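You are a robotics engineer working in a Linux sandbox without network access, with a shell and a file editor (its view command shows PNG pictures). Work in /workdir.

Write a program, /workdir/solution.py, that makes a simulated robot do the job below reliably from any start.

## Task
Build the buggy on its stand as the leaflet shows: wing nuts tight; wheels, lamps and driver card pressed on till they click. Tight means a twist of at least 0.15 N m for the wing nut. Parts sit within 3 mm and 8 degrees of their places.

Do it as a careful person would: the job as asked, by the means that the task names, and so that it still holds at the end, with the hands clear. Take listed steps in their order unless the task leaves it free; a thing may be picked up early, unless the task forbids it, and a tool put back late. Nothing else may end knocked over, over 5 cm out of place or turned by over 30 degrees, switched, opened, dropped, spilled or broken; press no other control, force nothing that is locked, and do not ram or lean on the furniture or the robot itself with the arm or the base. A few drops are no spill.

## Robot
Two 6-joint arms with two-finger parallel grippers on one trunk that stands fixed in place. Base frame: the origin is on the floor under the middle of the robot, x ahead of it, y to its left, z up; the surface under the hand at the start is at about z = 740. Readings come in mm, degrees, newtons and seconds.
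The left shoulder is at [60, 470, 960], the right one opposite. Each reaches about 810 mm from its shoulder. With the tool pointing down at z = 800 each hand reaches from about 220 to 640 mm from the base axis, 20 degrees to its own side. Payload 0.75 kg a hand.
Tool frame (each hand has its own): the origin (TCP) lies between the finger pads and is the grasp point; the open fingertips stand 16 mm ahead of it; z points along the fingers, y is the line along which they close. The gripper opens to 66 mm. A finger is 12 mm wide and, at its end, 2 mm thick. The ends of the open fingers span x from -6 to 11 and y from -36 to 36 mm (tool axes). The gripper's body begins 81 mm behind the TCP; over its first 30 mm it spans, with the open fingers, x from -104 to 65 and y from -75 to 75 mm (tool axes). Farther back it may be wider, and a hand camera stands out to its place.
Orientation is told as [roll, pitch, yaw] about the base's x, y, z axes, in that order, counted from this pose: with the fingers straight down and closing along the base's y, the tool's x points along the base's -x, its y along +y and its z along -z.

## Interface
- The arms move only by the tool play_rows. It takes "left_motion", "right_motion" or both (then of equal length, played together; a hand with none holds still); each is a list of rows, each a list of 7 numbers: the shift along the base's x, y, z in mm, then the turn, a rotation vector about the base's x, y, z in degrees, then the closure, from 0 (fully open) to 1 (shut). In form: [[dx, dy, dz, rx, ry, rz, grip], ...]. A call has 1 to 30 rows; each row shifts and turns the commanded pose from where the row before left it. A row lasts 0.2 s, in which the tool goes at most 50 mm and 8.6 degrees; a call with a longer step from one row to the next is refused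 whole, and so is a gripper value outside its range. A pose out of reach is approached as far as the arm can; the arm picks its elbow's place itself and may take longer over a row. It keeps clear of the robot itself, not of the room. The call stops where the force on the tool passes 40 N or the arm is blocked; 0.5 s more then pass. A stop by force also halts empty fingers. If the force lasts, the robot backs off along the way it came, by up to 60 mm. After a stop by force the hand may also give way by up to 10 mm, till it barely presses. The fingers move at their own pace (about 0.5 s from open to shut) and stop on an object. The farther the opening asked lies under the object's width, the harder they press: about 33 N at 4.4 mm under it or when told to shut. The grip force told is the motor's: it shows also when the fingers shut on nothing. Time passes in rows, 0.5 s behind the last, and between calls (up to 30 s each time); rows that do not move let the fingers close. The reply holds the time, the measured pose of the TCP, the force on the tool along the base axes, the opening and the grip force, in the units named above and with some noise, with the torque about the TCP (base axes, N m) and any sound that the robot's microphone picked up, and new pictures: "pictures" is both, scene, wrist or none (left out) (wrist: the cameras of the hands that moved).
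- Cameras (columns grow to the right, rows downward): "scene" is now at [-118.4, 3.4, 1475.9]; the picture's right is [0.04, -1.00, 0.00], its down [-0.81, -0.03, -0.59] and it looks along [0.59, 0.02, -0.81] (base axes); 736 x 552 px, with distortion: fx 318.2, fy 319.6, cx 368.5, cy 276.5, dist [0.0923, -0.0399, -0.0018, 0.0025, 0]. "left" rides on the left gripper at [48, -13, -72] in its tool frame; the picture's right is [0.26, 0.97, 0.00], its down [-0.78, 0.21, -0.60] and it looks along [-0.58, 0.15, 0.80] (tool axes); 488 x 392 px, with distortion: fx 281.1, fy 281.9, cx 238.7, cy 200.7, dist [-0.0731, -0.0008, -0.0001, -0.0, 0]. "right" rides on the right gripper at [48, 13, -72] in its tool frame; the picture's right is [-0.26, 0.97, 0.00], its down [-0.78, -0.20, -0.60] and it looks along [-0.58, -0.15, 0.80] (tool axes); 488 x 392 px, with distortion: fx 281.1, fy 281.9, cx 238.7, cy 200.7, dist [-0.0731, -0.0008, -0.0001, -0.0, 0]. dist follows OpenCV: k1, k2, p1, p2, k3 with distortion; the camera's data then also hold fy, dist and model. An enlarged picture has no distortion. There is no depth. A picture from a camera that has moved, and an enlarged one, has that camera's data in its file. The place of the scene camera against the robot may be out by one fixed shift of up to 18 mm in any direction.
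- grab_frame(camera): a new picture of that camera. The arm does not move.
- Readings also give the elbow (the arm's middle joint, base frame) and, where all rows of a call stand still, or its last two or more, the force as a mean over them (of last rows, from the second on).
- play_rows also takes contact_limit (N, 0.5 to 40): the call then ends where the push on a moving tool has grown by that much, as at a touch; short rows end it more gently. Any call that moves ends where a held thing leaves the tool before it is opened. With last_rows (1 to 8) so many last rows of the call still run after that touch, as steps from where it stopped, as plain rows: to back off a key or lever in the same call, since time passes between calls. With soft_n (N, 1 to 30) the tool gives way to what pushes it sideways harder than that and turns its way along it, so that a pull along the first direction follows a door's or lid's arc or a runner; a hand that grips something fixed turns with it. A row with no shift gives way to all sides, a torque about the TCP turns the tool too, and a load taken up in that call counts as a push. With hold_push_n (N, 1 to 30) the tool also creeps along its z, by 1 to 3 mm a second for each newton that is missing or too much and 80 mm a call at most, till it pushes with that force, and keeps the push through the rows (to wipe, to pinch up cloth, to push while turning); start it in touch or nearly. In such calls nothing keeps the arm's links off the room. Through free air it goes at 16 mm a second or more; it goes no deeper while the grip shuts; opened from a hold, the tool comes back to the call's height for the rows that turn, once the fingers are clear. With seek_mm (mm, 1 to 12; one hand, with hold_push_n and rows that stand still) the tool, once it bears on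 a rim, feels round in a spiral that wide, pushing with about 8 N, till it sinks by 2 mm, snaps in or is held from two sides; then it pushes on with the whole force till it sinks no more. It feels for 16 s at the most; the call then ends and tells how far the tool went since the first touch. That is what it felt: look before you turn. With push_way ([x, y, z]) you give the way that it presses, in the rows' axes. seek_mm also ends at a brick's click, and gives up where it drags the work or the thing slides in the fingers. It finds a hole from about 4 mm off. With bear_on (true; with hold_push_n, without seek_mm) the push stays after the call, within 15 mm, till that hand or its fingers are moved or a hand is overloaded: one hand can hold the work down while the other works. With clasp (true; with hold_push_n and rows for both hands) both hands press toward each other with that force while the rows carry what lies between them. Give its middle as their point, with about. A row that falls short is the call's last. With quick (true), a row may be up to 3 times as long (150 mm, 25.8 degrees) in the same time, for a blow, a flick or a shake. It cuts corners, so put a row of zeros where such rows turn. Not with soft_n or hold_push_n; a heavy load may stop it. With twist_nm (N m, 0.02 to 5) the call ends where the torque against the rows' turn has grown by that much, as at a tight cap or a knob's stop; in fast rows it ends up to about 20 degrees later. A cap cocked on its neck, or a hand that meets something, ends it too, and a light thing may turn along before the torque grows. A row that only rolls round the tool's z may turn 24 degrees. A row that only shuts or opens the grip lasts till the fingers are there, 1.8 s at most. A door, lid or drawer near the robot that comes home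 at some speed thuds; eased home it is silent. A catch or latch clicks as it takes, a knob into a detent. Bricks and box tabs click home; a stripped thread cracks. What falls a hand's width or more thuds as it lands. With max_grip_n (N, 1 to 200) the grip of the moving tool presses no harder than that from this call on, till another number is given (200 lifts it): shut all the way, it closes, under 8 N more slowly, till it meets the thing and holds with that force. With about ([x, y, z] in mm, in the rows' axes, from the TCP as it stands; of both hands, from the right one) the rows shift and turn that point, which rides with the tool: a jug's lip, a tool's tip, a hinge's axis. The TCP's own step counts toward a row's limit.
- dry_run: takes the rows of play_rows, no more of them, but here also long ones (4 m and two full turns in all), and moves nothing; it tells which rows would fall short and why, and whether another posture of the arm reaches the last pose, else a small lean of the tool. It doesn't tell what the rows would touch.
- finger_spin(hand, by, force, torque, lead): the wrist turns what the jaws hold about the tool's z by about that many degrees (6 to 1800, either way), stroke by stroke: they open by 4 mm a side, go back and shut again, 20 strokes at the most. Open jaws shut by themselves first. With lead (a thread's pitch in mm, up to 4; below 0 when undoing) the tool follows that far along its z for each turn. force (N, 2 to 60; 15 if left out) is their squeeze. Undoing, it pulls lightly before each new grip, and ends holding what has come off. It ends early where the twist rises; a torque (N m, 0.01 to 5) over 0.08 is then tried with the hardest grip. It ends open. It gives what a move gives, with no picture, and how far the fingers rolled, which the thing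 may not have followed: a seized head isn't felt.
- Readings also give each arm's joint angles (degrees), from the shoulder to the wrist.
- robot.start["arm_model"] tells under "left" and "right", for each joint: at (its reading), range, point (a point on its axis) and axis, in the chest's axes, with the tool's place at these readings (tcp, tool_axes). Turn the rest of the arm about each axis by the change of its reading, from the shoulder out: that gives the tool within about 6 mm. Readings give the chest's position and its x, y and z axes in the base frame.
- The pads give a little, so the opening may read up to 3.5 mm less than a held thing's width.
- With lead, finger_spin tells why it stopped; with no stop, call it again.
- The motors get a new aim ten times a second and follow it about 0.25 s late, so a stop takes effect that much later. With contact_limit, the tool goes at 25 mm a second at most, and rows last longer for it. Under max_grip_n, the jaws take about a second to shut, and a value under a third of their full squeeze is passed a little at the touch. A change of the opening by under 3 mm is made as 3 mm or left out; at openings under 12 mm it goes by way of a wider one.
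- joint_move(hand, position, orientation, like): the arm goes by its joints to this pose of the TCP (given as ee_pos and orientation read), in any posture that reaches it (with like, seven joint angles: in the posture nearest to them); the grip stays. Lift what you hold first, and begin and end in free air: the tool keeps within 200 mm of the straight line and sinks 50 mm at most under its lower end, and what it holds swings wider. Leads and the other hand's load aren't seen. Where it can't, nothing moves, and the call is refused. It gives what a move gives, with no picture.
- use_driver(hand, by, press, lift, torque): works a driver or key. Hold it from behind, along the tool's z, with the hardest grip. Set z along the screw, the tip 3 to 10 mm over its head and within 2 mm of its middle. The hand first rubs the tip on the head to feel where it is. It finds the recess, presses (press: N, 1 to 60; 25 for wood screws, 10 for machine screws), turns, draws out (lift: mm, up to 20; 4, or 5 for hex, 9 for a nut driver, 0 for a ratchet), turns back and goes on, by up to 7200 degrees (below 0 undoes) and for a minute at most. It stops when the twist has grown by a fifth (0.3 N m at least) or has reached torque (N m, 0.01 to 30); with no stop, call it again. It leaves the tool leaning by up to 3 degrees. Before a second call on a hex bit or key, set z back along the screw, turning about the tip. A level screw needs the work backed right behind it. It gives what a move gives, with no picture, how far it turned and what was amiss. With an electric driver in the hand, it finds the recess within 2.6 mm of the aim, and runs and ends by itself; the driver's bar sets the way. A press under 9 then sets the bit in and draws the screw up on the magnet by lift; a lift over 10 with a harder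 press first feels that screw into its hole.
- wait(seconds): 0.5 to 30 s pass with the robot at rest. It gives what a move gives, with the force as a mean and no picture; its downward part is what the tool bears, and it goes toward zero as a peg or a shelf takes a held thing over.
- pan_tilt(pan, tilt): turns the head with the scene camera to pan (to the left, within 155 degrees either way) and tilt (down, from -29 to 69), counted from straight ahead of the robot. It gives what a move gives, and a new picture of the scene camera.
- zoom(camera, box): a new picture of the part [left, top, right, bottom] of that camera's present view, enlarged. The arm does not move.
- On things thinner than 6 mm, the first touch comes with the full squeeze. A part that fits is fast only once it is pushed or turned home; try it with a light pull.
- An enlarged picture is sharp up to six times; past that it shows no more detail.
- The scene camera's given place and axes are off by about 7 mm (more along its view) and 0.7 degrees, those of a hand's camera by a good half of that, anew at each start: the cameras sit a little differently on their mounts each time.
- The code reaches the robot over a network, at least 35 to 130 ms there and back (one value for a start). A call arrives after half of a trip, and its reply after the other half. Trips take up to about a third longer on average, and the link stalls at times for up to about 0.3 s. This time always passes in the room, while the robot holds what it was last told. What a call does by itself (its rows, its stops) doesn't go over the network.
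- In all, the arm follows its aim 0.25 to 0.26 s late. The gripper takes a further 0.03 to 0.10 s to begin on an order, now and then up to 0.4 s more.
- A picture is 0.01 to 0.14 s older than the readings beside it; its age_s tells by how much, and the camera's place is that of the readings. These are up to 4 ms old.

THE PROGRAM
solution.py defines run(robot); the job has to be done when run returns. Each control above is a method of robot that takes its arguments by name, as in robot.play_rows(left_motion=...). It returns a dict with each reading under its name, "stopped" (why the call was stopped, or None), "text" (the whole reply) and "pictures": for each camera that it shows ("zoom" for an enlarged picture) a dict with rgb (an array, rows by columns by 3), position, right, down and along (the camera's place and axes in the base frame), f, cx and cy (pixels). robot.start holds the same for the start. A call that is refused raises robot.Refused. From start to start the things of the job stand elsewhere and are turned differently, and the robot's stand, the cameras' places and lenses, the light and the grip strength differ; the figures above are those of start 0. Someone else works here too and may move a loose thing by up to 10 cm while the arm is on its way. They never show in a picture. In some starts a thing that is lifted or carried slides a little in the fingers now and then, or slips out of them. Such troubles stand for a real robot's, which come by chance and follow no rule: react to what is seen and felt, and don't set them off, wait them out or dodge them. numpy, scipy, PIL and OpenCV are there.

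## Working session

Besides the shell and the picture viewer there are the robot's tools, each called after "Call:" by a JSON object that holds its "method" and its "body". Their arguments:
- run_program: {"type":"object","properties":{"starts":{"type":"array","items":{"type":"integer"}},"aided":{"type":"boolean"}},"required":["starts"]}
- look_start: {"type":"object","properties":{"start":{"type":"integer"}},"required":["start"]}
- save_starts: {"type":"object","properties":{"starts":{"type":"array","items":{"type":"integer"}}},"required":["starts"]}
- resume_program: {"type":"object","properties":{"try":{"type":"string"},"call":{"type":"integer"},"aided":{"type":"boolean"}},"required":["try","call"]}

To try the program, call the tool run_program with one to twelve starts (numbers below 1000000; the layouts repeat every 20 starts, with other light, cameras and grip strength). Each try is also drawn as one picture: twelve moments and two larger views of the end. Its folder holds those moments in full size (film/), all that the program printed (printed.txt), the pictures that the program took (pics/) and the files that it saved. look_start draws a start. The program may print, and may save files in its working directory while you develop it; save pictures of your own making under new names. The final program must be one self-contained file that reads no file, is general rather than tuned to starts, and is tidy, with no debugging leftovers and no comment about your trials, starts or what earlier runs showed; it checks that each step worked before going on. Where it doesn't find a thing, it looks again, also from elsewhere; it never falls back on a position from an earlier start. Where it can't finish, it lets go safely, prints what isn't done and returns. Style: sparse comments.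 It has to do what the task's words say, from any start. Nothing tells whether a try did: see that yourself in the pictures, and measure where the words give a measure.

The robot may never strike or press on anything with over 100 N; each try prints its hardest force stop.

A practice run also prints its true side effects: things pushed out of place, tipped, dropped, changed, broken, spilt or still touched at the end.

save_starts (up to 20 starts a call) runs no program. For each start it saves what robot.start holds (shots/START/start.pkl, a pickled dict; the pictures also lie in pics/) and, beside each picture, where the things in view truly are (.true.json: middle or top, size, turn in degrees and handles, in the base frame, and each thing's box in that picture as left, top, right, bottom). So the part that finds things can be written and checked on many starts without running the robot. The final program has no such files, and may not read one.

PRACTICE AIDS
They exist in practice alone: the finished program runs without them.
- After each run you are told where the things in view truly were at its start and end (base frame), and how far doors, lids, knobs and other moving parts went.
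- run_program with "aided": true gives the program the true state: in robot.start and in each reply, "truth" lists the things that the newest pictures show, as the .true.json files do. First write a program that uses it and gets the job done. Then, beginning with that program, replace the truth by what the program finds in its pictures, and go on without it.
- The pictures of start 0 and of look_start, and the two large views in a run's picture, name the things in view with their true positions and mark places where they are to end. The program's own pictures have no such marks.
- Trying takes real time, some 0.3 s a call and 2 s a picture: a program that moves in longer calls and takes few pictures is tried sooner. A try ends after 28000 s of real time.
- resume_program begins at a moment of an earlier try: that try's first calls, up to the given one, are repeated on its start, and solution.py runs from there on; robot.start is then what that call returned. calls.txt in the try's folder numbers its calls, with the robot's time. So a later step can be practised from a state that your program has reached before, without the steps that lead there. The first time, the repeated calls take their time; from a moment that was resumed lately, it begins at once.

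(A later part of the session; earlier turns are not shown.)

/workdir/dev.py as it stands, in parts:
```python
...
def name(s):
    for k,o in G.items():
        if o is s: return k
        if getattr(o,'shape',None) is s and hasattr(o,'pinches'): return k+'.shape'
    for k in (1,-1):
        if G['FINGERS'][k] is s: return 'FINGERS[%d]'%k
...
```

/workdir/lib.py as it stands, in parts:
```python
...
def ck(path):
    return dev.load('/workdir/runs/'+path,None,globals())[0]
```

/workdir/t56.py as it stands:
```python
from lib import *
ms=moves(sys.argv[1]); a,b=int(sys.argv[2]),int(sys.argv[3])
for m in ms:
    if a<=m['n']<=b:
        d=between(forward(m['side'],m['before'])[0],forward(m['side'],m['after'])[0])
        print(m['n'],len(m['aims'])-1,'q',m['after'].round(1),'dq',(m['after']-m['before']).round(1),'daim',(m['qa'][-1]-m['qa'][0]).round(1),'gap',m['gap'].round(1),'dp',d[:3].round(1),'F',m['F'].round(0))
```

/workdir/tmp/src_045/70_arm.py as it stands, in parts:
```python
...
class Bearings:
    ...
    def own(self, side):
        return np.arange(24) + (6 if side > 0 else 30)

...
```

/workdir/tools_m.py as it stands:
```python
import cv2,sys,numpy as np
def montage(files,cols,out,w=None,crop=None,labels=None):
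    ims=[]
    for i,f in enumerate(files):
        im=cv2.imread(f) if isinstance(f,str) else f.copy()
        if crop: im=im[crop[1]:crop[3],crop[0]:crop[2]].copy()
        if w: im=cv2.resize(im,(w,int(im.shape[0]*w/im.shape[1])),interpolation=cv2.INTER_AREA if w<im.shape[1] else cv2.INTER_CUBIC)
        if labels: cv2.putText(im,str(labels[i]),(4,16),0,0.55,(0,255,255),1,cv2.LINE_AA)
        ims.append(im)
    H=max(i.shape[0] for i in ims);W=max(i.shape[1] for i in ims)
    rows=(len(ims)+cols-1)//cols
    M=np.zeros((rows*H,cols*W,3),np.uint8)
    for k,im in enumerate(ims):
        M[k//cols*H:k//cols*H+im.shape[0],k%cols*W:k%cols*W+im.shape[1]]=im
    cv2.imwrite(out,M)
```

```bash
cd /workdir; cat > t86.py <<'E'
from lib import *
for r in sorted(glob.glob('/workdir/runs/03[6-9]*')+glob.glob('/workdir/runs/045*')):
    fs=sorted(glob.glob(r+'/ck_*'),key=lambda f:int(f.split('_')[-1][:-4]))
    c=ck(r.split('/')[-1]+'/'+fs[-1].split('/')[-1])
    for a in c.arms: print(r[-11:],a.name[0],c.bearings.x[c.bearings.own(a.side)][:18].round(1))
E
./r t86.py; grep -E " look " runs/045_start50/log.txt | awk '$NF>1' | cut -c1-130; awk '$1>=326 && $1<=335' runs/045_start50/log.txt | cut -c1-150; ./r t56.py 045_start50 329 334
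```

```text
036_start21 l [ 0.3  1.3 -0.8  0.4 -1.  -1.  -0.1 -0.1 -0.5  0.3 -0.5  0.2 -0.  -0.3  0.1 -1.   0.1  3.8]
036_start21 r [ 1.1  0.6 -0.4 -4.6  0.6  2.7  0.1  0.3  0.4 -0.2 -0.5  0.4  0.1 -0.3  0.2  0.6  0.8 -2.8]
036_start26 l [-0.8  0.4 -0.2  3.4 -1.5 -0.5 -0.3 -0.3 -0.4  0.3 -0.5 -0.1 -0.  -0.4  0.1  0.1  2.6  1.2]
036_start26 r [ 0.1  0.2  0.3 -1.1 -0.9 -1.  -0.1  0.2 -0.3 -0.2 -0.5 -0.1  0.1 -0.4  0.1  0.6 -2.1 -0.1]
036_start33 l [-0.2  0.4 -0.7  1.8 -1.5 -1.4 -0.1 -0.2  0.3  0.3 -0.5  0.1 -0.1 -0.2 -0.1  0.   0.6  1.3]
036_start33 r [-0.2  0.   0.1 -1.1 -0.5  1.1  0.1 -0.  -1.  -0.2 -0.5  0.1  0.1 -0.4  0.1 -0.4 -0.6 -0.1]
036_start38 l [ 0.   0.5 -0.6  0.1  2.4 -0.5 -0.3 -0.3  0.3  0.2 -0.4  0.  -0.  -0.5 -0.1 -0.4  2.1  1.9]
036_start38 r [-0.3  0.  -0.   1.2  1.4 -3.3  0.3 -0.2 -0.3 -0.2 -0.5 -0.1  0.1 -0.7  0.1  0.3 -1.9 -0.6]
037_start22 l [-0.3 -0.1 -0.4  1.2 -1.2  1.1 -0.3  0.2  1.   0.3 -0.4 -0.1 -0.2 -0.2 -0.1  0.6  1.5  1.5]
037_start22 r [-0.1 -0.1 -0.2  0.3 -1.7  0.5  0.1  0.1 -0.7 -0.1 -0.5  0.   0.  -0.1  0.2 -0.3 -2.  -0.8]
037_start24 l [-0.6  0.  -0.3  0.  -0.7 -2.9  0.2  0.3  1.5  0.3 -0.4  0.1 -0.1 -0.3  0.2  0.4 -0.2  2. ]
037_start24 r [ 1.3  0.3 -1.  -2.5 -2.5  0.6  0.3 -0.  -0.7 -0.2 -0.4  0.  -0.1 -0.1  0.1  0.5  0.2 -1.2]
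037_start28 l [ 0.2  0.2 -0.3 -1.4  0.3 -2.2 -0.2  0.   0.1  0.4 -0.5  0.2  0.2 -0.5 -0.2  0.4 -1.1  1. ]
037_start28 r [ 1.4  0.3 -0.4 -3.8 -1.5 -2.9  0.1  0.2 -0.1 -0.2 -0.4 -0.2 -0.  -0.4 -0.2 -0.3  1.3  0. ]
037_start58 l [-0.   0.5 -0.4 -0.   2.2 -0.6 -0.2  0.4  2.6  0.2 -0.4 -0.1 -0.1 -0.3 -0.   0.1  1.7  2.1]
037_start58 r [-0.5  0.3 -0.2  1.3  1.4 -3.2 -0.   0.1 -0.1 -0.2 -0.5 -0.3  0.1 -0.8  0.1  0.1 -1.6 -2.2]
038_start40 l [-0.3  1.3 -1.4  4.  -0.5  1.8 -0.2 -0.1  0.4  0.3 -0.5 -0.1 -0.2 -0.3  0.2  1.3  1.   4.2]
038_start40 r [ 1.3  0.3  0.  -7.1  1.6 -2.6 -0.3  0.2  0.7 -0.2 -0.5 -0.4 -0.1 -0.3  0.3 -1.3 -0.2 -3.7]
038_start42 l [-0.5 -0.1 -0.5  1.2 -1.1  1.2 -0.4  0.1  0.3  0.2 -0.4 -0.1 -0.2 -0.2  0.  -0.1  2.3  0.6]
038_start42 r [-0.1  0.2 -0.5  0.3 -1.8  0.2  0.4  0.2 -0.9 -0.2 -0.5  0.1 -0.2 -0.   0.2  0.2 -1.9 -0.6]
038_start51 l [ 1.  -0.1 -0.7 -2.  -1.8 -1.2 -0.4 -0.5 -1.   0.4 -0.6  0.1 -0.  -0.4  0.3 -0.7  1.6 -2.8]
038_start51 r [-1.3 -0.4 -0.4  3.  -0.  -1.3  0.3  0.3  0.1 -0.2 -0.5 -0.1  0.2 -0.6  0.1  0.1 -2.   1.1]
038_start78 l [ 0.   0.1 -0.4  0.1  2.4 -0.7 -0.3 -0.  -0.4  0.3 -0.4 -0.1 -0.1 -0.4 -0.1  1.   1.6 -0.5]
038_start78 r [-0.5  0.3 -0.4  1.1  1.5 -3.3 -0.1  0.7 -0.4 -0.2 -0.5 -0.2  0.1 -1.3 -0.1 -1.  -2.6 -0.1]
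039_start43 l [ 1.3  0.1 -0.5 -2.  -3.  -2.8 -0.1  0.1 -0.5  0.2 -0.5  0.3 -0.  -0.2 -0.  -0.9 -0.1  3.2]
039_start43 r [-0.6 -0.1 -0.7 -0.6  2.1  1.   2.2  3.9 -7.6  0.4 -0.5  0.1  0.2 -0.4  0.1  0.6  0.7 -2.4]
039_start44 l [-0.4 -0.3 -0.3  0.2 -0.7 -2.7 -0.3 -0.1 -0.1  0.3 -0.5  0.2  0.  -0.5  0.1  0.7 -0.  -1.9]
039_start44 r [ 1.3  0.4 -1.1 -2.6 -2.3  0.6 -0.2  0.3 -0.5 -0.2 -0.4  0.1  0.1 -0.6 -0.  -1.8 -0.2  0.4]
039_start45 l [-0.4  0.1 -0.2  0.8  2.9  0.8 -0.4 -0.2 -1.2  0.2 -0.5 -0.2 -0.  -0.4  0.2  1.3  1.2 -2. ]
039_start45 r [ 1.   0.7 -0.6 -2.2  1.1 -2.5  0.2  0.5 -0.1 -0.3 -0.5 -0.4 -0.1 -0.4  0.  -1.2 -0.7  2.2]
039_start48 l [ 0.1 -0.3  0.1 -1.2  0.1 -2.4  0.2 -0.1 -0.7  0.2 -0.6  0.2  0.2 -0.3 -0.   0.4 -1.5 -0.7]
039_start48 r [ 1.5 -0.3  0.2 -4.  -1.5 -2.8  0.   1.  -0.2 -0.2 -0.6 -0.1  0.3 -0.4 -0.3 -0.2  2.2  0.9]
045_start50 l [-0.8  1.5 -1.4  1.8  0.3  0.9  6.1 -8.1  1.1  0.3 -0.6 -0.1 -0.4 -0.  -0.2  0.9  5.6  1.9]
045_start50 r [ 1.   0.4  0.2 -2.8 -0.8  3.1 -0.7  0.5 -0.2 -0.1 -0.4  0.3  0.  -0.9 -0.  -1.1 -5.1 -1.3]
045_start52 l [ 0.2  0.4 -0.7  0.4 -0.7 -3.4 -0.2 -0.2 -0.1  0.2 -0.4  0.3 -0.  -0.4  0.  -0.   1.3  2. ]
045_start52 r [-0.3  0.1 -0.3  0.1  0.4  0.7 -0.2  0.2 -0.8 -0.2 -0.5  0.1  0.1 -0.5  0.1 -0.4 -1.9 -0.6]
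045_start54 l [ 1.  -0.1  0.1 -4.   0.6  1.2  0.  -0.5  0.3  0.3 -0.5 -0.1  0.1 -0.2  0.1  0.1  0.3 -6.2]
045_start54 r [-0.1  1.3 -1.3  0.8  1.7  1.1 -0.3  0.2 -0.4 -0.1 -0.4  0.2 -0.2 -0.4 -0.1  0.2 -0.1  6.4]
045_start63 l [ 1.3  0.2 -0.5 -1.8 -2.9 -2.7 -0.1  0.1 -0.1  0.2 -0.6  0.3  0.1 -0.7 -0.1 -1.   0.4  1.4]
045_start63 r [-0.6  0.6 -1.3 -0.5  2.  -0.3  0.2 -0.1  1.2  0.2 -0.5 -0.   0.1 -0.5  0.1 -0.  -0.2 -0.6]
91 156s look left [3.9 7.6 -3.2 0.0 -0.2 0.7] [4.2 3.5 0.8 0.3 0.3 0.6] 0.67 309.25 4
103 172s look left [-3.6 -20.1 -5.8 0.4 0.3 -0.1] [8.2 8.3 0.8 0.2 0.2 1.6] 0.45 239.68 7
106 174s look left [-20.0 0.0 -0.7 -0.0 -0.1 -0.1] [8.1 8.3 0.4 0.1 0.1 1.6] 0.70 257.77 7
135 214s look right [13.0 20.1 -2.0 0.1 -0.3 -0.1] [8.2 8.3 1.0 0.2 0.2 1.6] 0.57 227.34 10
211 305s look left [-19.1 -1.0 -1.9 -0.0 0.0 -0.1] [8.0 8.4 0.6 0.2 0.2 1.6] 0.64 237.07 7
228 325s look left [-21.7 -17.5 3.3 0.1 -0.2 0.3] [13.7 8.1 0.6 0.2 0.2 1.6] 0.47 280.46 7
231 329s look left [-2.1 -2.9 -0.1 -0.3 0.4 -0.1] [0.7 0.6 0.5 0.1 0.2 0.2] 0.45 348.72 3
239 348s look right [-2.2 0.3 -0.7 -0.2 0.1 -0.2] [1.4 1.2 0.7 0.2 0.2 0.2] 0.17 215.45 10
242 353s look right [36.4 -0.8 0.4 -0.0 -0.1 -0.2] [13.9 10.3 1.0 0.2 0.2 1.6] 0.54 340.96 6
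268 425s look right [0.8 19.8 -0.6 0.0 -0.1 0.0] [8.1 8.1 0.6 0.2 0.2 1.6] 0.58 383.88 6
274 438s look left [-8.6 4.7 0.7 0.0 -0.0 0.2] [4.7 3.8 0.7 0.2 0.2 0.6] 0.80 346.27 4
279 447s look left [-9.8 -22.3 1.8 0.1 -0.2 -0.1] [13.6 8.1 0.6 0.2 0.2 1.6] 0.51 288.96 7
294 465s look left [20.8 -0.2 2.7 -0.1 0.0 -0.1] [8.2 8.1 0.6 0.2 0.2 1.6] 0.44 259.02 10
309 483s look left [-0.4 16.1 4.5 0.1 0.1 0.3] [10.0 8.6 0.6 0.2 0.2 1.6] 0.62 512.32 6
321 500s look left [-20.1 -0.2 -4.8 0.1 -0.3 -0.3] [8.2 8.5 0.7 0.2 0.2 1.6] 0.50 256.26 6
334 512s look left [15.7 7.3 0.0 0.0 -0.1 0.2] [8.0 8.1 0.6 0.2 0.2 1.6] 0.64 372.58 6
453 701s look left [7.0 -8.8 2.2 -0.1 -0.2 -0.1] [3.1 3.1 0.5 0.2 0.2 0.6] 0.63 290.08 5
465 721s look left [-5.8 8.2 -0.4 0.1 0.2 0.4] [3.1 3.1 0.5 0.2 0.2 0.6] 0.65 309.04 4
514 794s look left [-5.7 2.6 -0.3 -0.2 -0.1 -0.2] [3.1 3.1 0.5 0.2 0.2 0.6] 0.60 276.31 4
548 838s look left [8.1 -10.9 2.4 -0.2 -0.3 -0.1] [8.1 8.1 0.5 0.2 0.2 1.6] 0.59 237.92 6
557 855s look left [-6.2 9.9 -0.7 0.2 0.1 0.5] [8.1 8.0 0.5 0.2 0.2 1.6] 0.66 302.91 6
591 898s look left [-14.7 -1.8 -0.7 -0.2 0.1 -0.2] [8.1 8.3 0.5 0.2 0.2 1.6] 0.57 278.82 6
604 931s look left [9.9 3.2 0.9 -0.2 -0.3 0.1] [3.1 3.1 0.5 0.2 0.2 0.6] 0.61 283.82 5
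737 1146s look left [3.4 -16.0 3.1 0.2 0.3 -0.1] [8.1 9.1 0.5 0.2 0.2 1.6] 0.63 139.84 6
326 504s look left [0.1 0.1 -0.4 -0.1 -0.0 -0.0] [0.3 0.3 0.3 0.1 0.1 0.1] 0.57 223.72 0
326 504s load [0.0 -0.0 0.2 0.3 -0.0 -0.1] 0.82 125.02 0.24
326 504s chassis [0.5 0.2 0.1 -0.1 0.0 1.2] 0.62 234.47
326 504s    seen aside [0.2 -0.1 0.0] h [-3.1] turn [-0.1 -0.0 0.0] F [-8.0 4.9 5.1]
328 505s look left [-0.3 0.1 -0.4 -0.0 0.0 -0.0] [0.3 0.2 0.3 0.1 0.1 0.1] 0.54 223.86 0
328 505s load [0.0 -0.0 0.2 0.2 -1.5 -0.0] 0.79 126.55 0.49
328 505s chassis [0.7 0.2 0.1 -0.1 -0.0 1.1] 0.61 236.22
328 505s    seen aside [-0.0 0.1 0.0] h [-6.0] turn [1.4 -0.3 0.0] F [-8.7 5.9 5.1]
328 505s ENTERED rear wing nut 0
328 505s CHECKPOINT entered real 912
330 507s CHECKPOINT in rear wing nut real 915
331 507s look left [0.1 -0.1 -0.4 0.0 -0.0 0.0] [0.4 0.4 0.3 0.1 0.1 0.1] 0.57 289.89 0
331 507s chassis [0.6 0.3 0.1 -0.1 0.0 1.0] 0.61 289.83
331 507s PLACED rear wing nut [0.2 0.2 5.3 0.8 -0.5 0.3] out 5.42 0.71 95.56
332 512s spanner left lean 10
334 512s look left [15.7 7.3 0.0 0.0 -0.1 0.2] [8.0 8.1 0.6 0.2 0.2 1.6] 0.64 372.58 6
334 512s chassis [0.5 0.3 -0.1 -0.0 -0.0 1.0] 0.64 407.72
334 512s nut [55.0 0.1 33.3] turned 0.10 tilt 1.28 0.79 1 height 5.42
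335 515s came [0.2 0.3 1.0]
335 515s engaged [0.2 0.3 1.0 0.2 0.2 0.0]
329 1 q [34.2 49.4 80.4 81.4 46.4 61.3] dq [ 0.  -0.  -0.1 -0.2  0.   0. ] daim [0. 0. 0. 0. 0. 0.] gap [-0.1 -0.8 -0.7  0.1  0.1  0.3] dp [ 0.1 -0.1  0.2] F [-9.  6.  5.]
330 5 q [34.1 45.7 81.1 79.  46.6 65.2] dq [-0.  -3.7  0.7 -2.5  0.2  3.9] daim [ 0.  -5.2  1.2 -3.1  0.5  4.4] gap [-0.  -2.3 -0.2 -0.5  0.4  0.9] dp [ 1.   0.3 29.6] F [ 9. -7. -6.]
332 21 q [46.7 62.2 27.6 -1.4 80.4 47.7] dq [ 12.6  16.5 -53.5 -80.4  33.8 -17.4] daim [ 12.9  18.2 -54.2 -80.   33.6 -18.6] gap [ 0.3 -0.5 -0.9 -0.2  0.2 -0.3] dp [25.1 -4.5  8.9] F [-5.  6.  2.]
```

```bash
cd /workdir; wc -l src/*; cat src/70_arm.py
```

```text
    77 src/10_math.py
   121 src/20_solids.py
   208 src/30_vision.py
   191 src/40_models.py
   116 src/45_hand.py
   271 src/50_find.py
   236 src/60_plan.py
   399 src/70_arm.py
   162 src/75_cell.py
   202 src/80_skills.py
   335 src/81_fit.py
   138 src/82_screw.py
   103 src/83_board.py
   128 src/90_main.py
  2687 total
# ---------------------------------------------------------------- the arms

class Trouble(Exception):
    """A step cannot go on as it was planned."""


class Bearings:
    """A Kalman filter for the board's pose and for what each arm's readings miss."""
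    ARM = np.r_[1.2, 1.2, 1.5, 2.5, 2.5, 2.5, 3, 3, 4, 0.7, 0.7, 0.7, 0.5, 1.2, 0.4, 2, 2, 2]
    DRIFT = vec(0.5, 0.5, 0.5, 0.15, 0.15, 0.15)

    def __init__(self, board):
        self.start, self.x = board, np.zeros(54)
        self.P = np.diag(np.r_[10, 10, 6, 0.5, 0.5, 1, self.ARM, self.DRIFT, self.ARM, self.DRIFT] ** 2)

    def own(self, side):
        return np.arange(24) + (6 if side > 0 else 30)

    def board(self, x=None):
        return motion((self.x if x is None else x)[:6], self.start[:3, 3]) @ self.start

    def tool(self, side, q, x=None):
        """The true tool pose on the board at these joint readings."""
        e = (self.x if x is None else x)[self.own(side)]
        upper, fore = math.sin((q[1] + CROOK) * RAD), math.sin((q[1] + q[2]) * RAD)
        sag = np.r_[0, e[12] * (upper + 0.6 * fore - 1), e[13] * (fore - 0.9), e[14] * forward(side, q)[1][2, 3:5] / RAD / HAND, 0]
        T = shifted(forward(side, q + e[:6] + sag)[0], e[15:18]) @ pose(e[6:9], rot(e[9:12]))
        return inv(self.board(x)) @ motion(e[18:], T[:3, 3]) @ T

    def drift(self, side, way):
        """Forgets the local part of an arm's error as its joints travel."""
        i, keep = self.own(side)[18:], math.exp(-way / 30)
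        self.x[i] *= keep
        self.P[i] *= keep
        self.P[:, i] *= keep
        self.P[i, i] += (1 - keep ** 2) * self.DRIFT ** 2

    def jolt(self, shift):
        self.P[[0, 1, 5], [0, 1, 5]] += vec(shift, shift, shift / 5) ** 2

    def shift(self, board):
        self.x[:6] = between(self.start, board)
        self.jolt(3)

    def doubt(self, side, q, about):
        """How the tool's pose about a point depends on the state, and its covariance."""
        T, H = self.tool(side, q), np.zeros((6, 54))
        for i in np.r_[:6, self.own(side)]:
            H[:, i] = between(T, self.tool(side, q, self.x + 0.01 * np.eye(54)[i]), about) / 0.01
        return H, H @ self.P @ H.T

    def learn(self, H, before, change, after):
        gain = self.P @ H.T @ np.linalg.inv(before)
        self.x += gain @ change
        self.P += gain @ (after - before) @ gain.T


class Play:
    """Each joint rests anywhere within its band round its aim less its lead; both are learnt as the arm moves."""
    SCATTER = vec(0.06, 0.14, 0.12, 0.05, 0.06, 0.1)

    def __init__(self, side):
        self.side, self.x = side, vec(0, 0, 0, 0, 0, 0, 0.31, 0.76, 0.45, 0.1, 0.1, 0.3)
        self.P = np.diag(vec(0.08, 0.25, 0.15, 0.08, 0.1, 0.1, 0.06, 0.15, 0.1, 0.04, 0.04, 0.08) ** 2)

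    @property
    def band(self):
        return np.maximum(self.x[6:], (0.27, 0.4, 0.25, 0.05, 0.05, 0.1))

    def lead(self, q):
        upper, fore = math.sin((q[1] + CROOK) * RAD), math.sin((q[1] + q[2]) * RAD)
        return self.x[:6] - vec(0, 0.83 * upper + 0.5 * fore, 0.52 * fore, 0, 0, 0)

    def rest(self, q, aim):
        middle = aim - self.lead(q)
        return np.clip(q, middle - self.band, middle + self.band)

    def aims(self, q, aim, path):
        """The aims that lead the joints from q through a path."""
        found = []
        for goal in path:
            share = np.clip((goal - q) / self.SCATTER, -1, 1)
            band = np.clip(np.sign(share) * (aim - q - self.lead(q)), self.band, self.band + 0.35)
            aim = goal + (aim - q) * (1 - abs(share)) + self.lead(goal) * abs(share) + band * share
            q = self.rest(q, aim)
            found.append(aim)
        return found

    def learn(self, before, aims, after):
        q, way, gone, edge = before, np.zeros(6), np.zeros(6), aims[-1].copy()
        for aim in aims:
            step = self.rest(q, aim) - q
            moved = abs(step) > 1e-6
            gone = np.where(step * way < 0, 0, gone) + abs(step)
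            q, way, edge = q + step, np.where(moved, np.sign(step), way), np.where(moved, aim, edge)
        self.P[:6, :6] += np.diag(self.SCATTER ** 2) * min(1.5, 0.03 + 0.04 * norm((after - before)[:5]))
        i = np.nonzero(gone > 2 * self.SCATTER)[0]
        H = np.c_[np.eye(6), np.diag(way)][i]
        # The arm's own solution for a pose is a little off in its turn.
        S = 0.18 * np.linalg.pinv(forward(self.side, after)[1], 1e-3)[i, 3:]
        C = np.linalg.inv(H @ self.P @ H.T + S @ S.T + np.diag(self.SCATTER[i] ** 2))
        miss = (edge - after - self.lead(after) - way * self.band)[i]
        gain = self.P @ H.T @ C / max(1, miss @ C @ miss / 20)
        self.x += gain @ miss
        self.P -= gain @ H @ self.P


def line(A, B, pace, turn=6.0):
    """Poses from A to B, in steps of no more than `pace` mm and `turn` degrees."""
    d = between(A, B)
    n = int(max(norm(d[:3]) / pace, norm(d[3:]) / turn)) + 1
    return [motion(d * (k + 1) / n, A[:3, 3]) @ A for k in range(n)]


class Arm:
    """One arm with its gripper and camera. Tool poses are true poses on the board unless they are readings or aims."""

    def __init__(self, cell, name, side, first):
        self.cell, self.name, self.side, self.play = cell, name, side, Play(side)
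        self.aim = self.q = self.part = self.grasp = self.taken = self.braced = None
        self.closure, self.told, self.width, self.synced, self.parked = 0.0, 0.0, 0.0, False, False
        self.hear(first)
        pic = first['pictures'][name]
        self.frame, self.mount = pic['rgb'].shape[1::-1], inv(self.read) @ camera_pose(pic)

    def hear(self, reply):
        angles = Rotation.from_euler('xyz', reply[self.name + '_orientation'], degrees=True)
        self.read = pose(reply[self.name + '_ee_pos'], angles.as_matrix() @ DOWN)
        q = inverse(self.side, self.read)[0]
        if self.q is not None and self.cell.bearings:
            self.cell.bearings.drift(self.side, norm((q - self.q) * (1, 1, 1, 1, 1, 0.3)))
        self.q, self.opening = q, reply[self.name + '_grip_width']
        self.force, self.moment = vec(*reply[self.name + '_contact_force']), vec(*reply[self.name + '_moment'])

    @property
    def board(self):
        return self.cell.bearings.board()

    @property
    def tool(self):
        return self.cell.bearings.tool(self.side, self.q)

    @property
    def load(self):
        """The pose of the part in the hand."""
        return self.tool @ inv(self.grasp)

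    def joints(self, T):
        """The joint readings at which the tool is at T."""
        read = self.board @ T
        for _ in range(3):
            q = inverse(self.side, read)[0]
            read = forward(self.side, q)[0] @ inv(self.cell.bearings.tool(self.side, q)) @ T
        return inverse(self.side, read)[0]

    def body(self, T=None):
        """The hand, and what it holds, as things."""
        T = self.tool if T is None else T
        held = [(self.part.kind.shape, T @ inv(self.grasp))] if self.part else []
        return finger_things(T, max(self.opening, self.width if self.part else 0)) + held

    def send(self, aims, free=True, turn=8.4, wait=0, **options):
        """Plays rows through these aims; the fingers stay as they are for `wait` rows. Returns the reason for a stop."""
        poses = [self.aim]
        for T in aims:
            poses += line(poses[-1], T, 48, turn)
        for k in range(0, len(poses) - 1, 30):
            piece, before = poses[k:k + 31], self.q
            rows = [[*map(float, between(A, B)), self.told if i < wait else self.closure]
                    for i, (A, B) in enumerate(zip(piece, piece[1:]), k)]
            reply = self.cell.call('play_rows', pictures='none', **{self.name + '_motion': rows}, **options)
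            self.aim, self.told, self.parked = piece[-1], rows[-1][6], False
            dev.move(self, before, piece, free, options)  #dev
            if reply['stopped']:
                for arm in self.cell.arms:
                    arm.sync()
            if self.part and (self.opening < self.width - 5.5 or 'left the tool' in str(reply['stopped'])):
                part, self.part = self.part, None
                part.T = settle(part.kind, self.load, self.cell.things(part))[0]
                raise Trouble(f'the {part.kind.name} slipped out of the fingers')
            if reply['stopped']:
                return reply['stopped']
            if free and norm(self.aim[:3, 3] - self.read[:3, 3]) > 45:
                self.synced = False
                self.sync()
                return 'it fell short'
            if free:
                self.play.learn(before, list(inverse(self.side, np.array(piece[1:]))[0]), self.q)
        return None

    def follow(self, path, aim=None, **options):
        aims = self.play.aims(self.q, inverse(self.side, self.aim)[0] if aim is None else aim, path)
        return self.send([forward(self.side, np.clip(q, *LIMITS.T - vec(2, -2)[:, None]))[0] for q in aims], **options)

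    def sync(self):
        """Gives the arm a known aim, near where it stands."""
        if not self.synced:
            self.aim = forward(self.side, self.q + self.play.lead(self.q))[0]
            angles = Rotation.from_matrix(self.aim[:3, :3] @ DOWN).as_euler('xyz', degrees=True)
            place = dict(position=self.aim[:3, 3].tolist(), orientation=angles.tolist())
            self.synced = not self.cell.call('joint_move', hand=self.name, **place)['stopped']

    def glide(self, *goals, pace=12.0, **options):
        """Goes straight through these poses."""
        poses = [self.tool]
        for T in goals:
            poses += line(poses[-1], T, pace)
        return self.follow([self.joints(T) for T in poses[1:]], **options)

    def steps(self, corners):
        path = []
        for a, b in zip(corners, corners[1:]):
            d = forward(self.side, (a + b) / 2)[1] @ (b - a)
            n = math.ceil(max(norm(d[:3]) / 40, norm(d[3:]) / 7.2, 1e-6))
            path += [a + (b - a) * (k + 1) / n for k in range(n)]
        return path

    def route(self, goal, things):
        """Joint readings from here to a goal, as high over the things as need be."""
        def room(q):
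            T = self.cell.bearings.tool(self.side, q)
            least = hand_room(T, max(self.opening, WIDE * (1 - self.closure)), things, 0, 22)
            return clearance(apply(T @ inv(self.grasp), self.part.kind.outline), things, 0, least) if self.part else least

        def raised(q, lift):
            return np.clip(q + vec(0, -lift, 0, 0, lift, 0), *LIMITS.T)

        def way_out(q, here):
            """Where lifting the arm would graze something, the hand first backs off in a straight line."""
            T, found = self.cell.bearings.tool(self.side, q), []
            for way in (None, Z, unit(Z - T[:3, 2]), -T[:3, 2]):
                out = [] if way is None else [np.clip(self.joints(shifted(T, way * d)), *LIMITS.T) for d in (20, 40, 60, 80)]
                found.append((min(map(room, out + [raised((out or [q])[-1], lift) for lift in (2, 4, 6, 9, 12)])), out))
                if found[-1][0] > min(here - 1, 6):
                    break
            return [q] + max(found, key=lambda f: f[0])[1]

        best, first, last = None, room(self.q), room(goal)
        leave, come = [self.q], [goal]
        for lift in (0, 4, 8, 13, 19, 26):
            if lift == 4:
                leave, come = way_out(self.q, first), way_out(goal, last)[::-1]
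            path = self.steps(leave + [raised(leave[-1], lift), raised(come[0], lift)] + come)
            gone = np.cumsum([norm((forward(self.side, b)[1] @ (b - a)) * (1, 1, 1, 2, 2, 2)) for a, b in zip([self.q] + path, path)])
            want = np.minimum(21, np.minimum(first - 1 + 0.2 * gone, last - 1 + 0.2 * (gone[-1] - gone)))
            short = max(w - room(q) for w, q in zip(want, path))
            if best is None or short < best[0] - 1:
                best = short, path
            if short <= 0:
                break
        if best[0] > 5 or len(leave + come) > 2: dev.note('route', best[0], first, last, len(leave), len(come), lift)  #dev
        return best[1]

    def travel(self, T):
        """Goes to a pose in free air, clear of everything on the way."""
        other = self.cell.other(self)
        if not other.parked and not other.part and other.braced is None:
            other.park()
        self.go(self.joints(T))

    def go(self, goal):
        self.sync()
        other = self.cell.other(self)
        if self.cell.bearings:
            path = self.route(goal, self.cell.obstacles() + other.body() + [(PALM, other.tool)])
        else:
            path = self.steps([self.q, goal])
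        before = ([self.q] + path)[-2]
        stopped = self.follow(path[:-1] + [before + (goal - before) * k for k in (0.6, 0.9, 1)], wait=len(path) // 2)
        if stopped:
            raise Trouble(f'the {self.name} arm was stopped: {stopped}')

    def park(self):
        self.go(inverse(self.side, pose((330, 490 * self.side, 1030), DOWN))[0])
        self.parked = True

    def pulls(self, way):
        """Whether pressing that way draws the hand toward its own shoulder, which tends to lift it."""
        return way[1] * self.side > 0.5

    def slant(self, at, way, side=1):
        """A way to come to a point, near `way`, on which none of the three big joints stands still or turns back."""
        out = unit((at - apply(inv(self.board), vec(60, 470 * self.side, 960))) * (1, 1, 0))
        axes = np.array([-Z, out, side * np.cross(Z, out)])
        shares = axes @ way
        slant = np.where(abs(shares) < 0.4, 0.4, shares) @ axes
        return slant / (slant @ way)

    def onward(self, shift, slant):
        """The nearest to a shift that the arm can make with no big joint turning back from its way along the slant."""
        B = self.tool[:3, :3] @ self.read[:3, :3].T @ np.linalg.inv(np.linalg.inv(forward(self.side, self.q)[1])[:3, :3])
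        B = B * np.sign(np.linalg.solve(B, slant))
        return B @ nnls(B, shift)[0]

    def creep(self, *shifts, **options):
        """Shifts the aim without turning it, which the arm follows best."""
        R = self.read[:3, :3] @ self.tool[:3, :3].T
        return self.send([shifted(self.aim, R @ d) for d in shifts], **options)

    def roll(self, degrees, pace=22, **options):
        count = int(abs(degrees) / pace) + 1
        return self.send([self.aim @ pose(R=about_z(degrees * (k + 1) / count)) for k in range(count)], False, 24, **options)

    def spin(self, degrees, point, **options):
        """Rolls the hand by the wrist's joints alone, with the middle of the fingertips kept over a point."""
        path, q, count = [], self.q, int(abs(degrees) / 7.7) + 1
        for _ in range(count):
            q = q - vec(0, 0, 0, 0, 0, self.side * degrees / count)
            for _ in range(2):
                J = self.board[:3, :2].T @ forward(self.side, q)[1][:3, 3:5]
                q[3:5] += np.linalg.solve(J, (point - apply(self.cell.bearings.tool(self.side, q), TIP))[:2])
            path.append(q)
        # Aims in the middle of their bands keep the big joints still.
        return self.follow(path, self.q + self.play.lead(self.q), free=False, **options)

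    def push(self, force, at):
        """Winds the soft joints up so that the hand, which touches something, pushes with that force at a point."""
        if self.braced is None:
            self.braced = inverse(self.side, self.aim)[0]
        R = self.read[:3, :3] @ self.tool[:3, :3].T
        force, lever = R @ force, R @ (at - self.tool[:3, 3])
        J = forward(self.side, self.q)[1]
        torques = (J[:3].T @ force / RAD + J[3:].T @ np.cross(lever, force)) / 1000
        return self.send([forward(self.side, self.braced + np.clip(torques / STIFFNESS, -6, 6))[0]], free=False)

    def relax(self):
        if self.braced is not None:
            aim, self.braced = forward(self.side, self.braced)[0], None
            self.send([aim], free=False)

    def rise(self, height=70.0):
        """Lifts the hand straight up out of the things."""
        self.relax()
        short = height - apply(self.tool, TIP)[2]
        if short > 0:
            self.glide(shifted(self.tool, Z * short), pace=8)

    def settle(self, T, back, tolerance=1.1):
        """Brings the fingertips, which have come in against `back`, to their place at T. Returns how far off they are."""
        for tries in range(7):
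            off = apply(T, TIP) - apply(self.tool, TIP)
            if norm(off) < tolerance * (1 if tries < 4 else 1.6) or tries == 6:
                return norm(off)
            if norm(np.cross(off, back)) < 0.7 * tolerance and off @ back < 0:
                self.creep(-back * norm(off))
            else:
                self.glide(T)

    def grip(self, opening):
        self.closure = float(np.clip(1 - opening / WIDE, 0, 1))
        parked = self.parked
        self.send([self.aim], free=False)
        self.parked = parked

    def picture(self):
        pic = self.cell.call('zoom', camera=self.name, box=[0, 0, *self.frame])['pictures']['zoom']
        return View(pic, self.tool @ self.mount)

    def calibrate(self, first):
        """Finds where the camera sits on the hand, from the fingers in its first picture and at several openings."""
        pic, about = first['pictures'][self.name], self.mount[:3, 3].copy()
        sights = [(View(pic, self.mount), finger_things(np.eye(4), first[self.name + '_grip_width']))]
        for opening in (16, 30, 42, 54):
            self.grip(opening)
            sights.append((self.picture(), finger_things(np.eye(4), self.opening)))
            sights[-1][0].T = self.mount
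        fits = [track(*sights[0], [], about, spread(4, 0.6), z=self.cell.rng.normal(size=6) * k, more=sights[1:]) for k in (0, 1, 1, 1)]
        fit = max(fits, key=lambda f: f.quality)
        dev.note('mount', self.name, between(np.eye(4), fit.M, about), fit.quality)  #dev
        for f in fits: dev.note('   one', between(fit.M, f.M, TIP), f.quality, f.points)  #dev
        if fit.quality > 0.45:
            self.mount = inv(fit.M) @ self.mount

    def look(self):
        """Takes a picture, and learns from the board in it where the hand is."""
        cell, bearings = self.cell, self.cell.bearings
        bearings.drift(self.side, 1.5)
        calm, rng = bearings.P.copy(), np.random.default_rng(0)
        for trial, jolt in enumerate((0, 0, 0, 0, 3, 3, 8, 8, 0, 0, 8)):
            if trial < 2:
                # The first picture may be older than the arm's last move.
                view, best = self.picture(), None
            about, bearings.P = view.T[:3, 3].copy(), calm.copy()
            bearings.jolt(jolt)
            H, doubt = bearings.doubt(self.side, self.q, about)
            fit = track(view, cell.fixed(), cell.things()[2:] + self.body(), about, np.linalg.cholesky(doubt),
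                        z=rng.normal(size=6) * (trial > 1))
            if best is None or fit.quality > best[0].quality + 0.05:
                best = fit, H, doubt, bearings.P
            if fit.quality > 0.45 or fit.points < 40:
                break
        fit, H, doubt, P = best
        dev.note('look', self.name, -between(np.eye(4), fit.M, about), np.sqrt(np.diag(doubt)), fit.quality, fit.points, trial)  #dev
        view.sure = fit.quality > 0.33 and fit.points >= 40
        bearings.P = P if view.sure else calm
        if view.sure:
            bearings.learn(H, doubt, between(view.T, inv(fit.M) @ view.T), fit.cov)
            view.T = self.tool @ self.mount
        return view
```

```bash
cd /workdir; cat src/82_screw.py src/90_main.py
```

```text
# ---------------------------------------------------------------- wing nuts

class Spanner:
    """Turns a wing nut with the fingers as an open fork, which leans no more than the arm's reach demands."""
    GAP, OPEN, END, SLACK, SWING, TWIST, PITCH = 16.0, 21.0, 160.0, 44.0, 25.0, 0.32, 0.75

    def __init__(self, cell, seat):
        self.cell, self.seat, self.nut, self.idle = cell, seat, seat.part, [0.13, 0.13]
        for self.lean in range(55):
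            for self.arm in cell.arms:
                towards = self.foot - apply(inv(self.arm.board), vec(60, 470 * self.arm.side, 960))
                self.R = about_z(math.atan2(towards[1], towards[0]) / RAD) @ about_y(-self.lean) @ DOWN
                if inverse(self.arm.side, self.arm.board @ self.at(90, 0, self.SWING))[1] < 594:
                    return
        raise Trouble(f'the {seat.name} is out of reach')

    @property
    def foot(self):
        return (self.cell.chassis @ self.seat.T)[:3, 3]

    @property
    def height(self):
        return self.nut.T[2, 3] - self.foot[2]

    @property
    def rolled(self):
        x = self.R.T @ self.arm.tool[:3, 0]
        return math.atan2(x[1], x[0]) / RAD

    @property
    def twist(self):
        """The wrist's torque, with its friction."""
        return float(-self.arm.moment @ self.arm.read[:3, 2])

    @property
    def over_bar(self):
        """How high the lowest corner of the fingertips is over the clamp bar."""
        corners = [TIP + vec(x, y, 0) for x in (-5, 5) for y in (-9.5, 9.5)]
        return apply(self.arm.tool, corners)[:, 2].min() - self.foot[2]

    def at(self, roll, lift=0.0, swing=0.0):
        """The tool's pose with the middle of the fingertips on the stud."""
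        R = about_z(-swing) @ self.R @ about_z(roll)
        up = max(5.5 + 0.7 * np.clip(self.height, 0, 6), 3 + 10.3 * math.sin(self.lean * RAD))
        return pose(self.foot + Z * (up + lift) - R @ TIP, R)

    def wings(self, swing=0.0):
        """The least roll at which the fork lies along the wings."""
        u = (about_z(-swing) @ self.R).T @ self.nut.T[:3, 0]
        return (math.atan2(u[1], u[0]) / RAD + self.END) % 180 - self.END

    def measure(self):
        cell, arm, nut = self.cell, self.arm, self.nut
        view, fits = arm.look(), []
        stud = (follow_chassis(cell, arm, view) @ self.seat.T)[:2, 3]
        for turn in (0, 30, -30, 60, -60, 90):
            T = pose((*stud, nut.T[2, 3]), about_z(turn + math.atan2(nut.T[1, 0], nut.T[0, 0]) / RAD))
            fit = track(view, [(NUT.shape, T)], cell.things(nut) + arm.body(), T[:3, 3], spread((0.7, 0.7, 1.5), (1.5, 1.5, 12)), 300)
            fits.append((fit.quality, turn, fit.M @ T))
            if fit.quality > 0.62:
                break
        quality, turn, T = max(fits)
        dev.note('nut', (inv(cell.chassis) @ T)[:3, 3], 'turned', between(nut.T, T)[5], 'tilt', angle(T[:3, 2], Z), quality, len(fits), 'height', self.height)  #dev
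        dev.snap(view, [(NUT.shape, T)], cell.things(nut) + arm.body(), 'nut')  #dev
        if quality < 0.45:
            raise Trouble(f'the {self.seat.name} is not seen on its stud')
        # The turns that it has made tell its height better than one picture does.
        nut.T = pose((*T[:2, 3], nut.T[2, 3] + np.clip(0.3 * (T[2, 3] - nut.T[2, 3]), -0.4, 0.25)), T[:3, :3])

    def engage(self, roll, lift, swing):
        """Lowers the fork over the nut."""
        arm = self.arm
        if abs(roll - self.rolled) > 25:
            arm.roll(roll - self.rolled)
        for _ in range(3):
            arm.glide(self.at(roll, 15, swing), self.at(roll, lift + 1.5, swing), pace=6)
            dev.note('came', between(self.at(roll, lift, swing), arm.tool)[:3])  #dev
            if arm.settle(self.at(roll, lift, swing), Z, 1.6) < 2.8:
                arm.closure = 1 - self.GAP / WIDE
                return
        raise Trouble(f'the fingers do not get round the {self.seat.name}')

    def release(self, roll, swing, turned, loaded):
        """Lifts the fork off the nut, makes it ready for the next stroke and looks at the nut."""
        arm = self.arm
        arm.closure = 1 - self.OPEN / WIDE
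        if loaded:
            arm.grip(self.OPEN)
        arm.follow([arm.joints(self.at(roll - 7 * k, h, swing)) for k, h in enumerate((0, 1, 5, 11, 16), 1)], free=False)
        turned = max(0, turned - self.SLACK)
        self.nut.T = self.nut.T @ pose(-Z * self.PITCH * turned / 360, about_z(-turned))
        arm.sync()
        arm.rise(self.foot[2] + max(self.height, 0) + 19)
        arm.roll(self.wings() - self.rolled)
        self.measure()

    def stroke(self):
        """Runs the nut down as far as the wrist goes. Returns whether it has begun to bear."""
        arm, start = self.arm, self.wings()
        self.engage(start, 1, 0)
        dev.note('engaged', between(self.at(start, 1), arm.tool))  #dev
        stopped = arm.spin(min(self.END - start, 222), self.foot, twist_nm=0.11)
        dev.note('rolled', start, self.rolled, 'off', between(self.at(self.rolled, 1), arm.tool)[:3], 'w', arm.opening, 'twist', self.twist, 'over', self.over_bar)  #dev
        if not stopped and self.height > 2:
            self.idle.append(self.twist)
        self.release(self.rolled, 0, self.rolled - start, stopped or arm.opening > self.GAP + 0.6)
        return bool(stopped) and self.height < 3

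    def clinch(self):
        """Swings the hand about the stud, bearing down so that the chassis keeps on its stand. Returns the twist."""
        arm, start = self.arm, self.wings(-self.SWING)
        roll = start + self.SLACK - 17
        self.engage(roll, 6, -self.SWING)
        arm.creep(-Z * 4.5)
        for swing in np.linspace(-self.SWING, self.SWING, 7)[1:]:
            stopped = arm.glide(self.at(roll, (-swing - self.SWING) / 12, swing), free=False)
            twist = self.twist - max(0.12, np.median(self.idle))
            dev.note('swing', swing, 'twist', twist, 'idle', np.median(self.idle), 'off', between(self.at(roll, 0, swing), arm.tool), 'F', arm.force, 'w', arm.opening, 'over', self.over_bar)  #dev
            if twist > self.TWIST or stopped:
                break
        # Fingers that rub on the bar feel more twist than the nut gets.
        twist = twist if self.over_bar > 0 else min(twist, self.TWIST)
        self.release(roll, swing, roll - start + swing + self.SWING, True)
        return twist

    def tighten(self):
        arm, bearing = self.arm, False
        arm.closure = 1 - self.OPEN / WIDE
        arm.travel(self.at(self.wings(), 20))
        dev.note('spanner', arm.name, 'lean', self.lean)  #dev
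        self.measure()
        for _ in range(30):
            twist = self.clinch() if bearing else 0
            if twist > self.TWIST and self.height < 3:
                dev.note('TIGHT', twist, self.height)  #dev
                return
            bearing = twist > 0.12 or self.stroke()
        raise Trouble(f'the {self.seat.name} does not come tight')
# ---------------------------------------------------------------- the job

def make_room(cell, part, take=None):
    """Lays a loose part aside that is next to this one, or that crowds the fingers at `take`. Returns whether it did."""
    others = [p for p in cell.parts if not p.seat and p is not part and norm(p.centre - part.centre) < 70]
    if take:
        others = [p for p in others if p.kind is not MAST and hand_room(take.T, take.opening, [(p.kind.shape, p.T)]) < 2]
    for other in sorted(others, key=lambda p: (p.kind is MAST, norm(p.centre - part.centre))):
        leg = make_plan(cell, other, None)
        if leg and (not take or leg.take.cost < take.cost):
            put_aside(cell, pick(cell, other, None, leg).arm)
            return True
    return False


def choose(cell, seat):
    """The part to fetch for a seat, and the first leg of its way."""
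    if not cell.loose(seat.kind):
        cell.sweep()
    goal = (cell.chassis @ seat.T)[:3, 3]
    for effort in range(3):
        for part in sorted(cell.loose(seat.kind), key=lambda p: norm(p.centre - goal)):
            if effort == 1 and not inspect(cell, cell.arms, part):
                raise Trouble(f'the {part.kind.name} is not where it was')
            if effort == 2 or sum(norm(apply(T, TIP) - part.centre) < 40 for _, T in cell.failures) > 1:
                make_room(cell, part)
            leg = make_plan(cell, part, seat)
            if leg and make_room(cell, part, leg.take):
                leg = make_plan(cell, part, seat)
            if leg:
                return part, leg
    raise Trouble(f'no {seat.kind.name} is to be had')


def mount(cell, seat):
    """Brings a part into a seat. Returns the arm that did."""
    part, leg = choose(cell, seat)
    for _ in range(5):
        begun = pick(cell, part, seat, leg)
        arm, leg = begun.arm, make_plan(cell, part, seat, begun.arm)
        if leg and leg.last:
            insert(cell, arm, seat, leg)
            return arm
        if begun.last or not leg:
            cell.failures.append((arm, begun.leave.T))
        if leg:
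            set_down(cell, arm, leg.to, leg.leave)
        else:
            put_aside(cell, arm)
        leg = make_plan(cell, part, seat)
    raise Trouble(f'the {part.kind.name} cannot be held as its seat demands')


def fasten(cell, arm, seat):
    """Sees that the part in a seat is all the way home, and clicked or tight."""
    for _ in range(3):
        if seat.kind is WHEEL:
            arm = seat_chassis(cell, arm)
        out = examine(cell, arm, seat)
        if seat.kind is NUT:
            seat.part.T = shifted(nearest_goal(NUT, cell.chassis @ seat.T, seat.part.T), Z * out)
            return Spanner(cell, seat).tighten()
        if seat.fast if seat.click else out < HOME:
            return
        arm = (press_wheel if seat.kind is WHEEL else press_home)(cell, seat, out)
    raise Trouble(f'the {seat.name} does not go home')


def clear_hands(cell):
    for arm in cell.arms:
        arm.rise()
    for arm in cell.arms:
        if arm.part:
            put_aside(cell, arm)


def persist(cell, step, tries):
    """Does a step; after any trouble clears the hands, looks at the board anew and tries again."""
    for attempt in range(tries):
        try:
            if attempt and cell.bearings:
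                clear_hands(cell)
                cell.survey()
            step()
            return True
        except (Trouble, ValueError) as trouble:
            print('trouble:', trouble)
            dev.note('TROUBLE', trouble)  #dev
    return False


def begin(cell):
    if not cell.parts:
        cell.survey()
        for arm in cell.arms:
            arm.calibrate(cell.robot.start)
    for arm in cell.arms[::-1]:
        cell.orient(arm)
    cell.sweep()
    dev.checkpoint(cell, 'start')  #dev
    if any(map(cell.lacking, KINDS)):
        raise Trouble('not all parts are found')


def fill(cell, seat):
    arm = cell.arms[0] if seat.part else mount(cell, seat)
    dev.checkpoint(cell, 'in ' + seat.name)  #dev
    fasten(cell, arm, seat)


def withdraw(cell):
    clear_hands(cell)
    put_back(cell)
    for arm in cell.arms:
        arm.park()


def run(robot):
    if dev.run(robot, globals()): return  #dev
    cell = Cell(robot)
    todo = list(cell.seats)
    persist(cell, lambda: begin(cell), 3)
    if cell.bearings:
        persist(cell, lambda: draw_near(cell), 5)
        while todo and persist(cell, lambda: fill(cell, todo[0]), 8):
            todo.pop(0)
        persist(cell, lambda: withdraw(cell), 3)
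    print('not done: ' + ', '.join(seat.name for seat in todo) if todo else 'the buggy is built')
```

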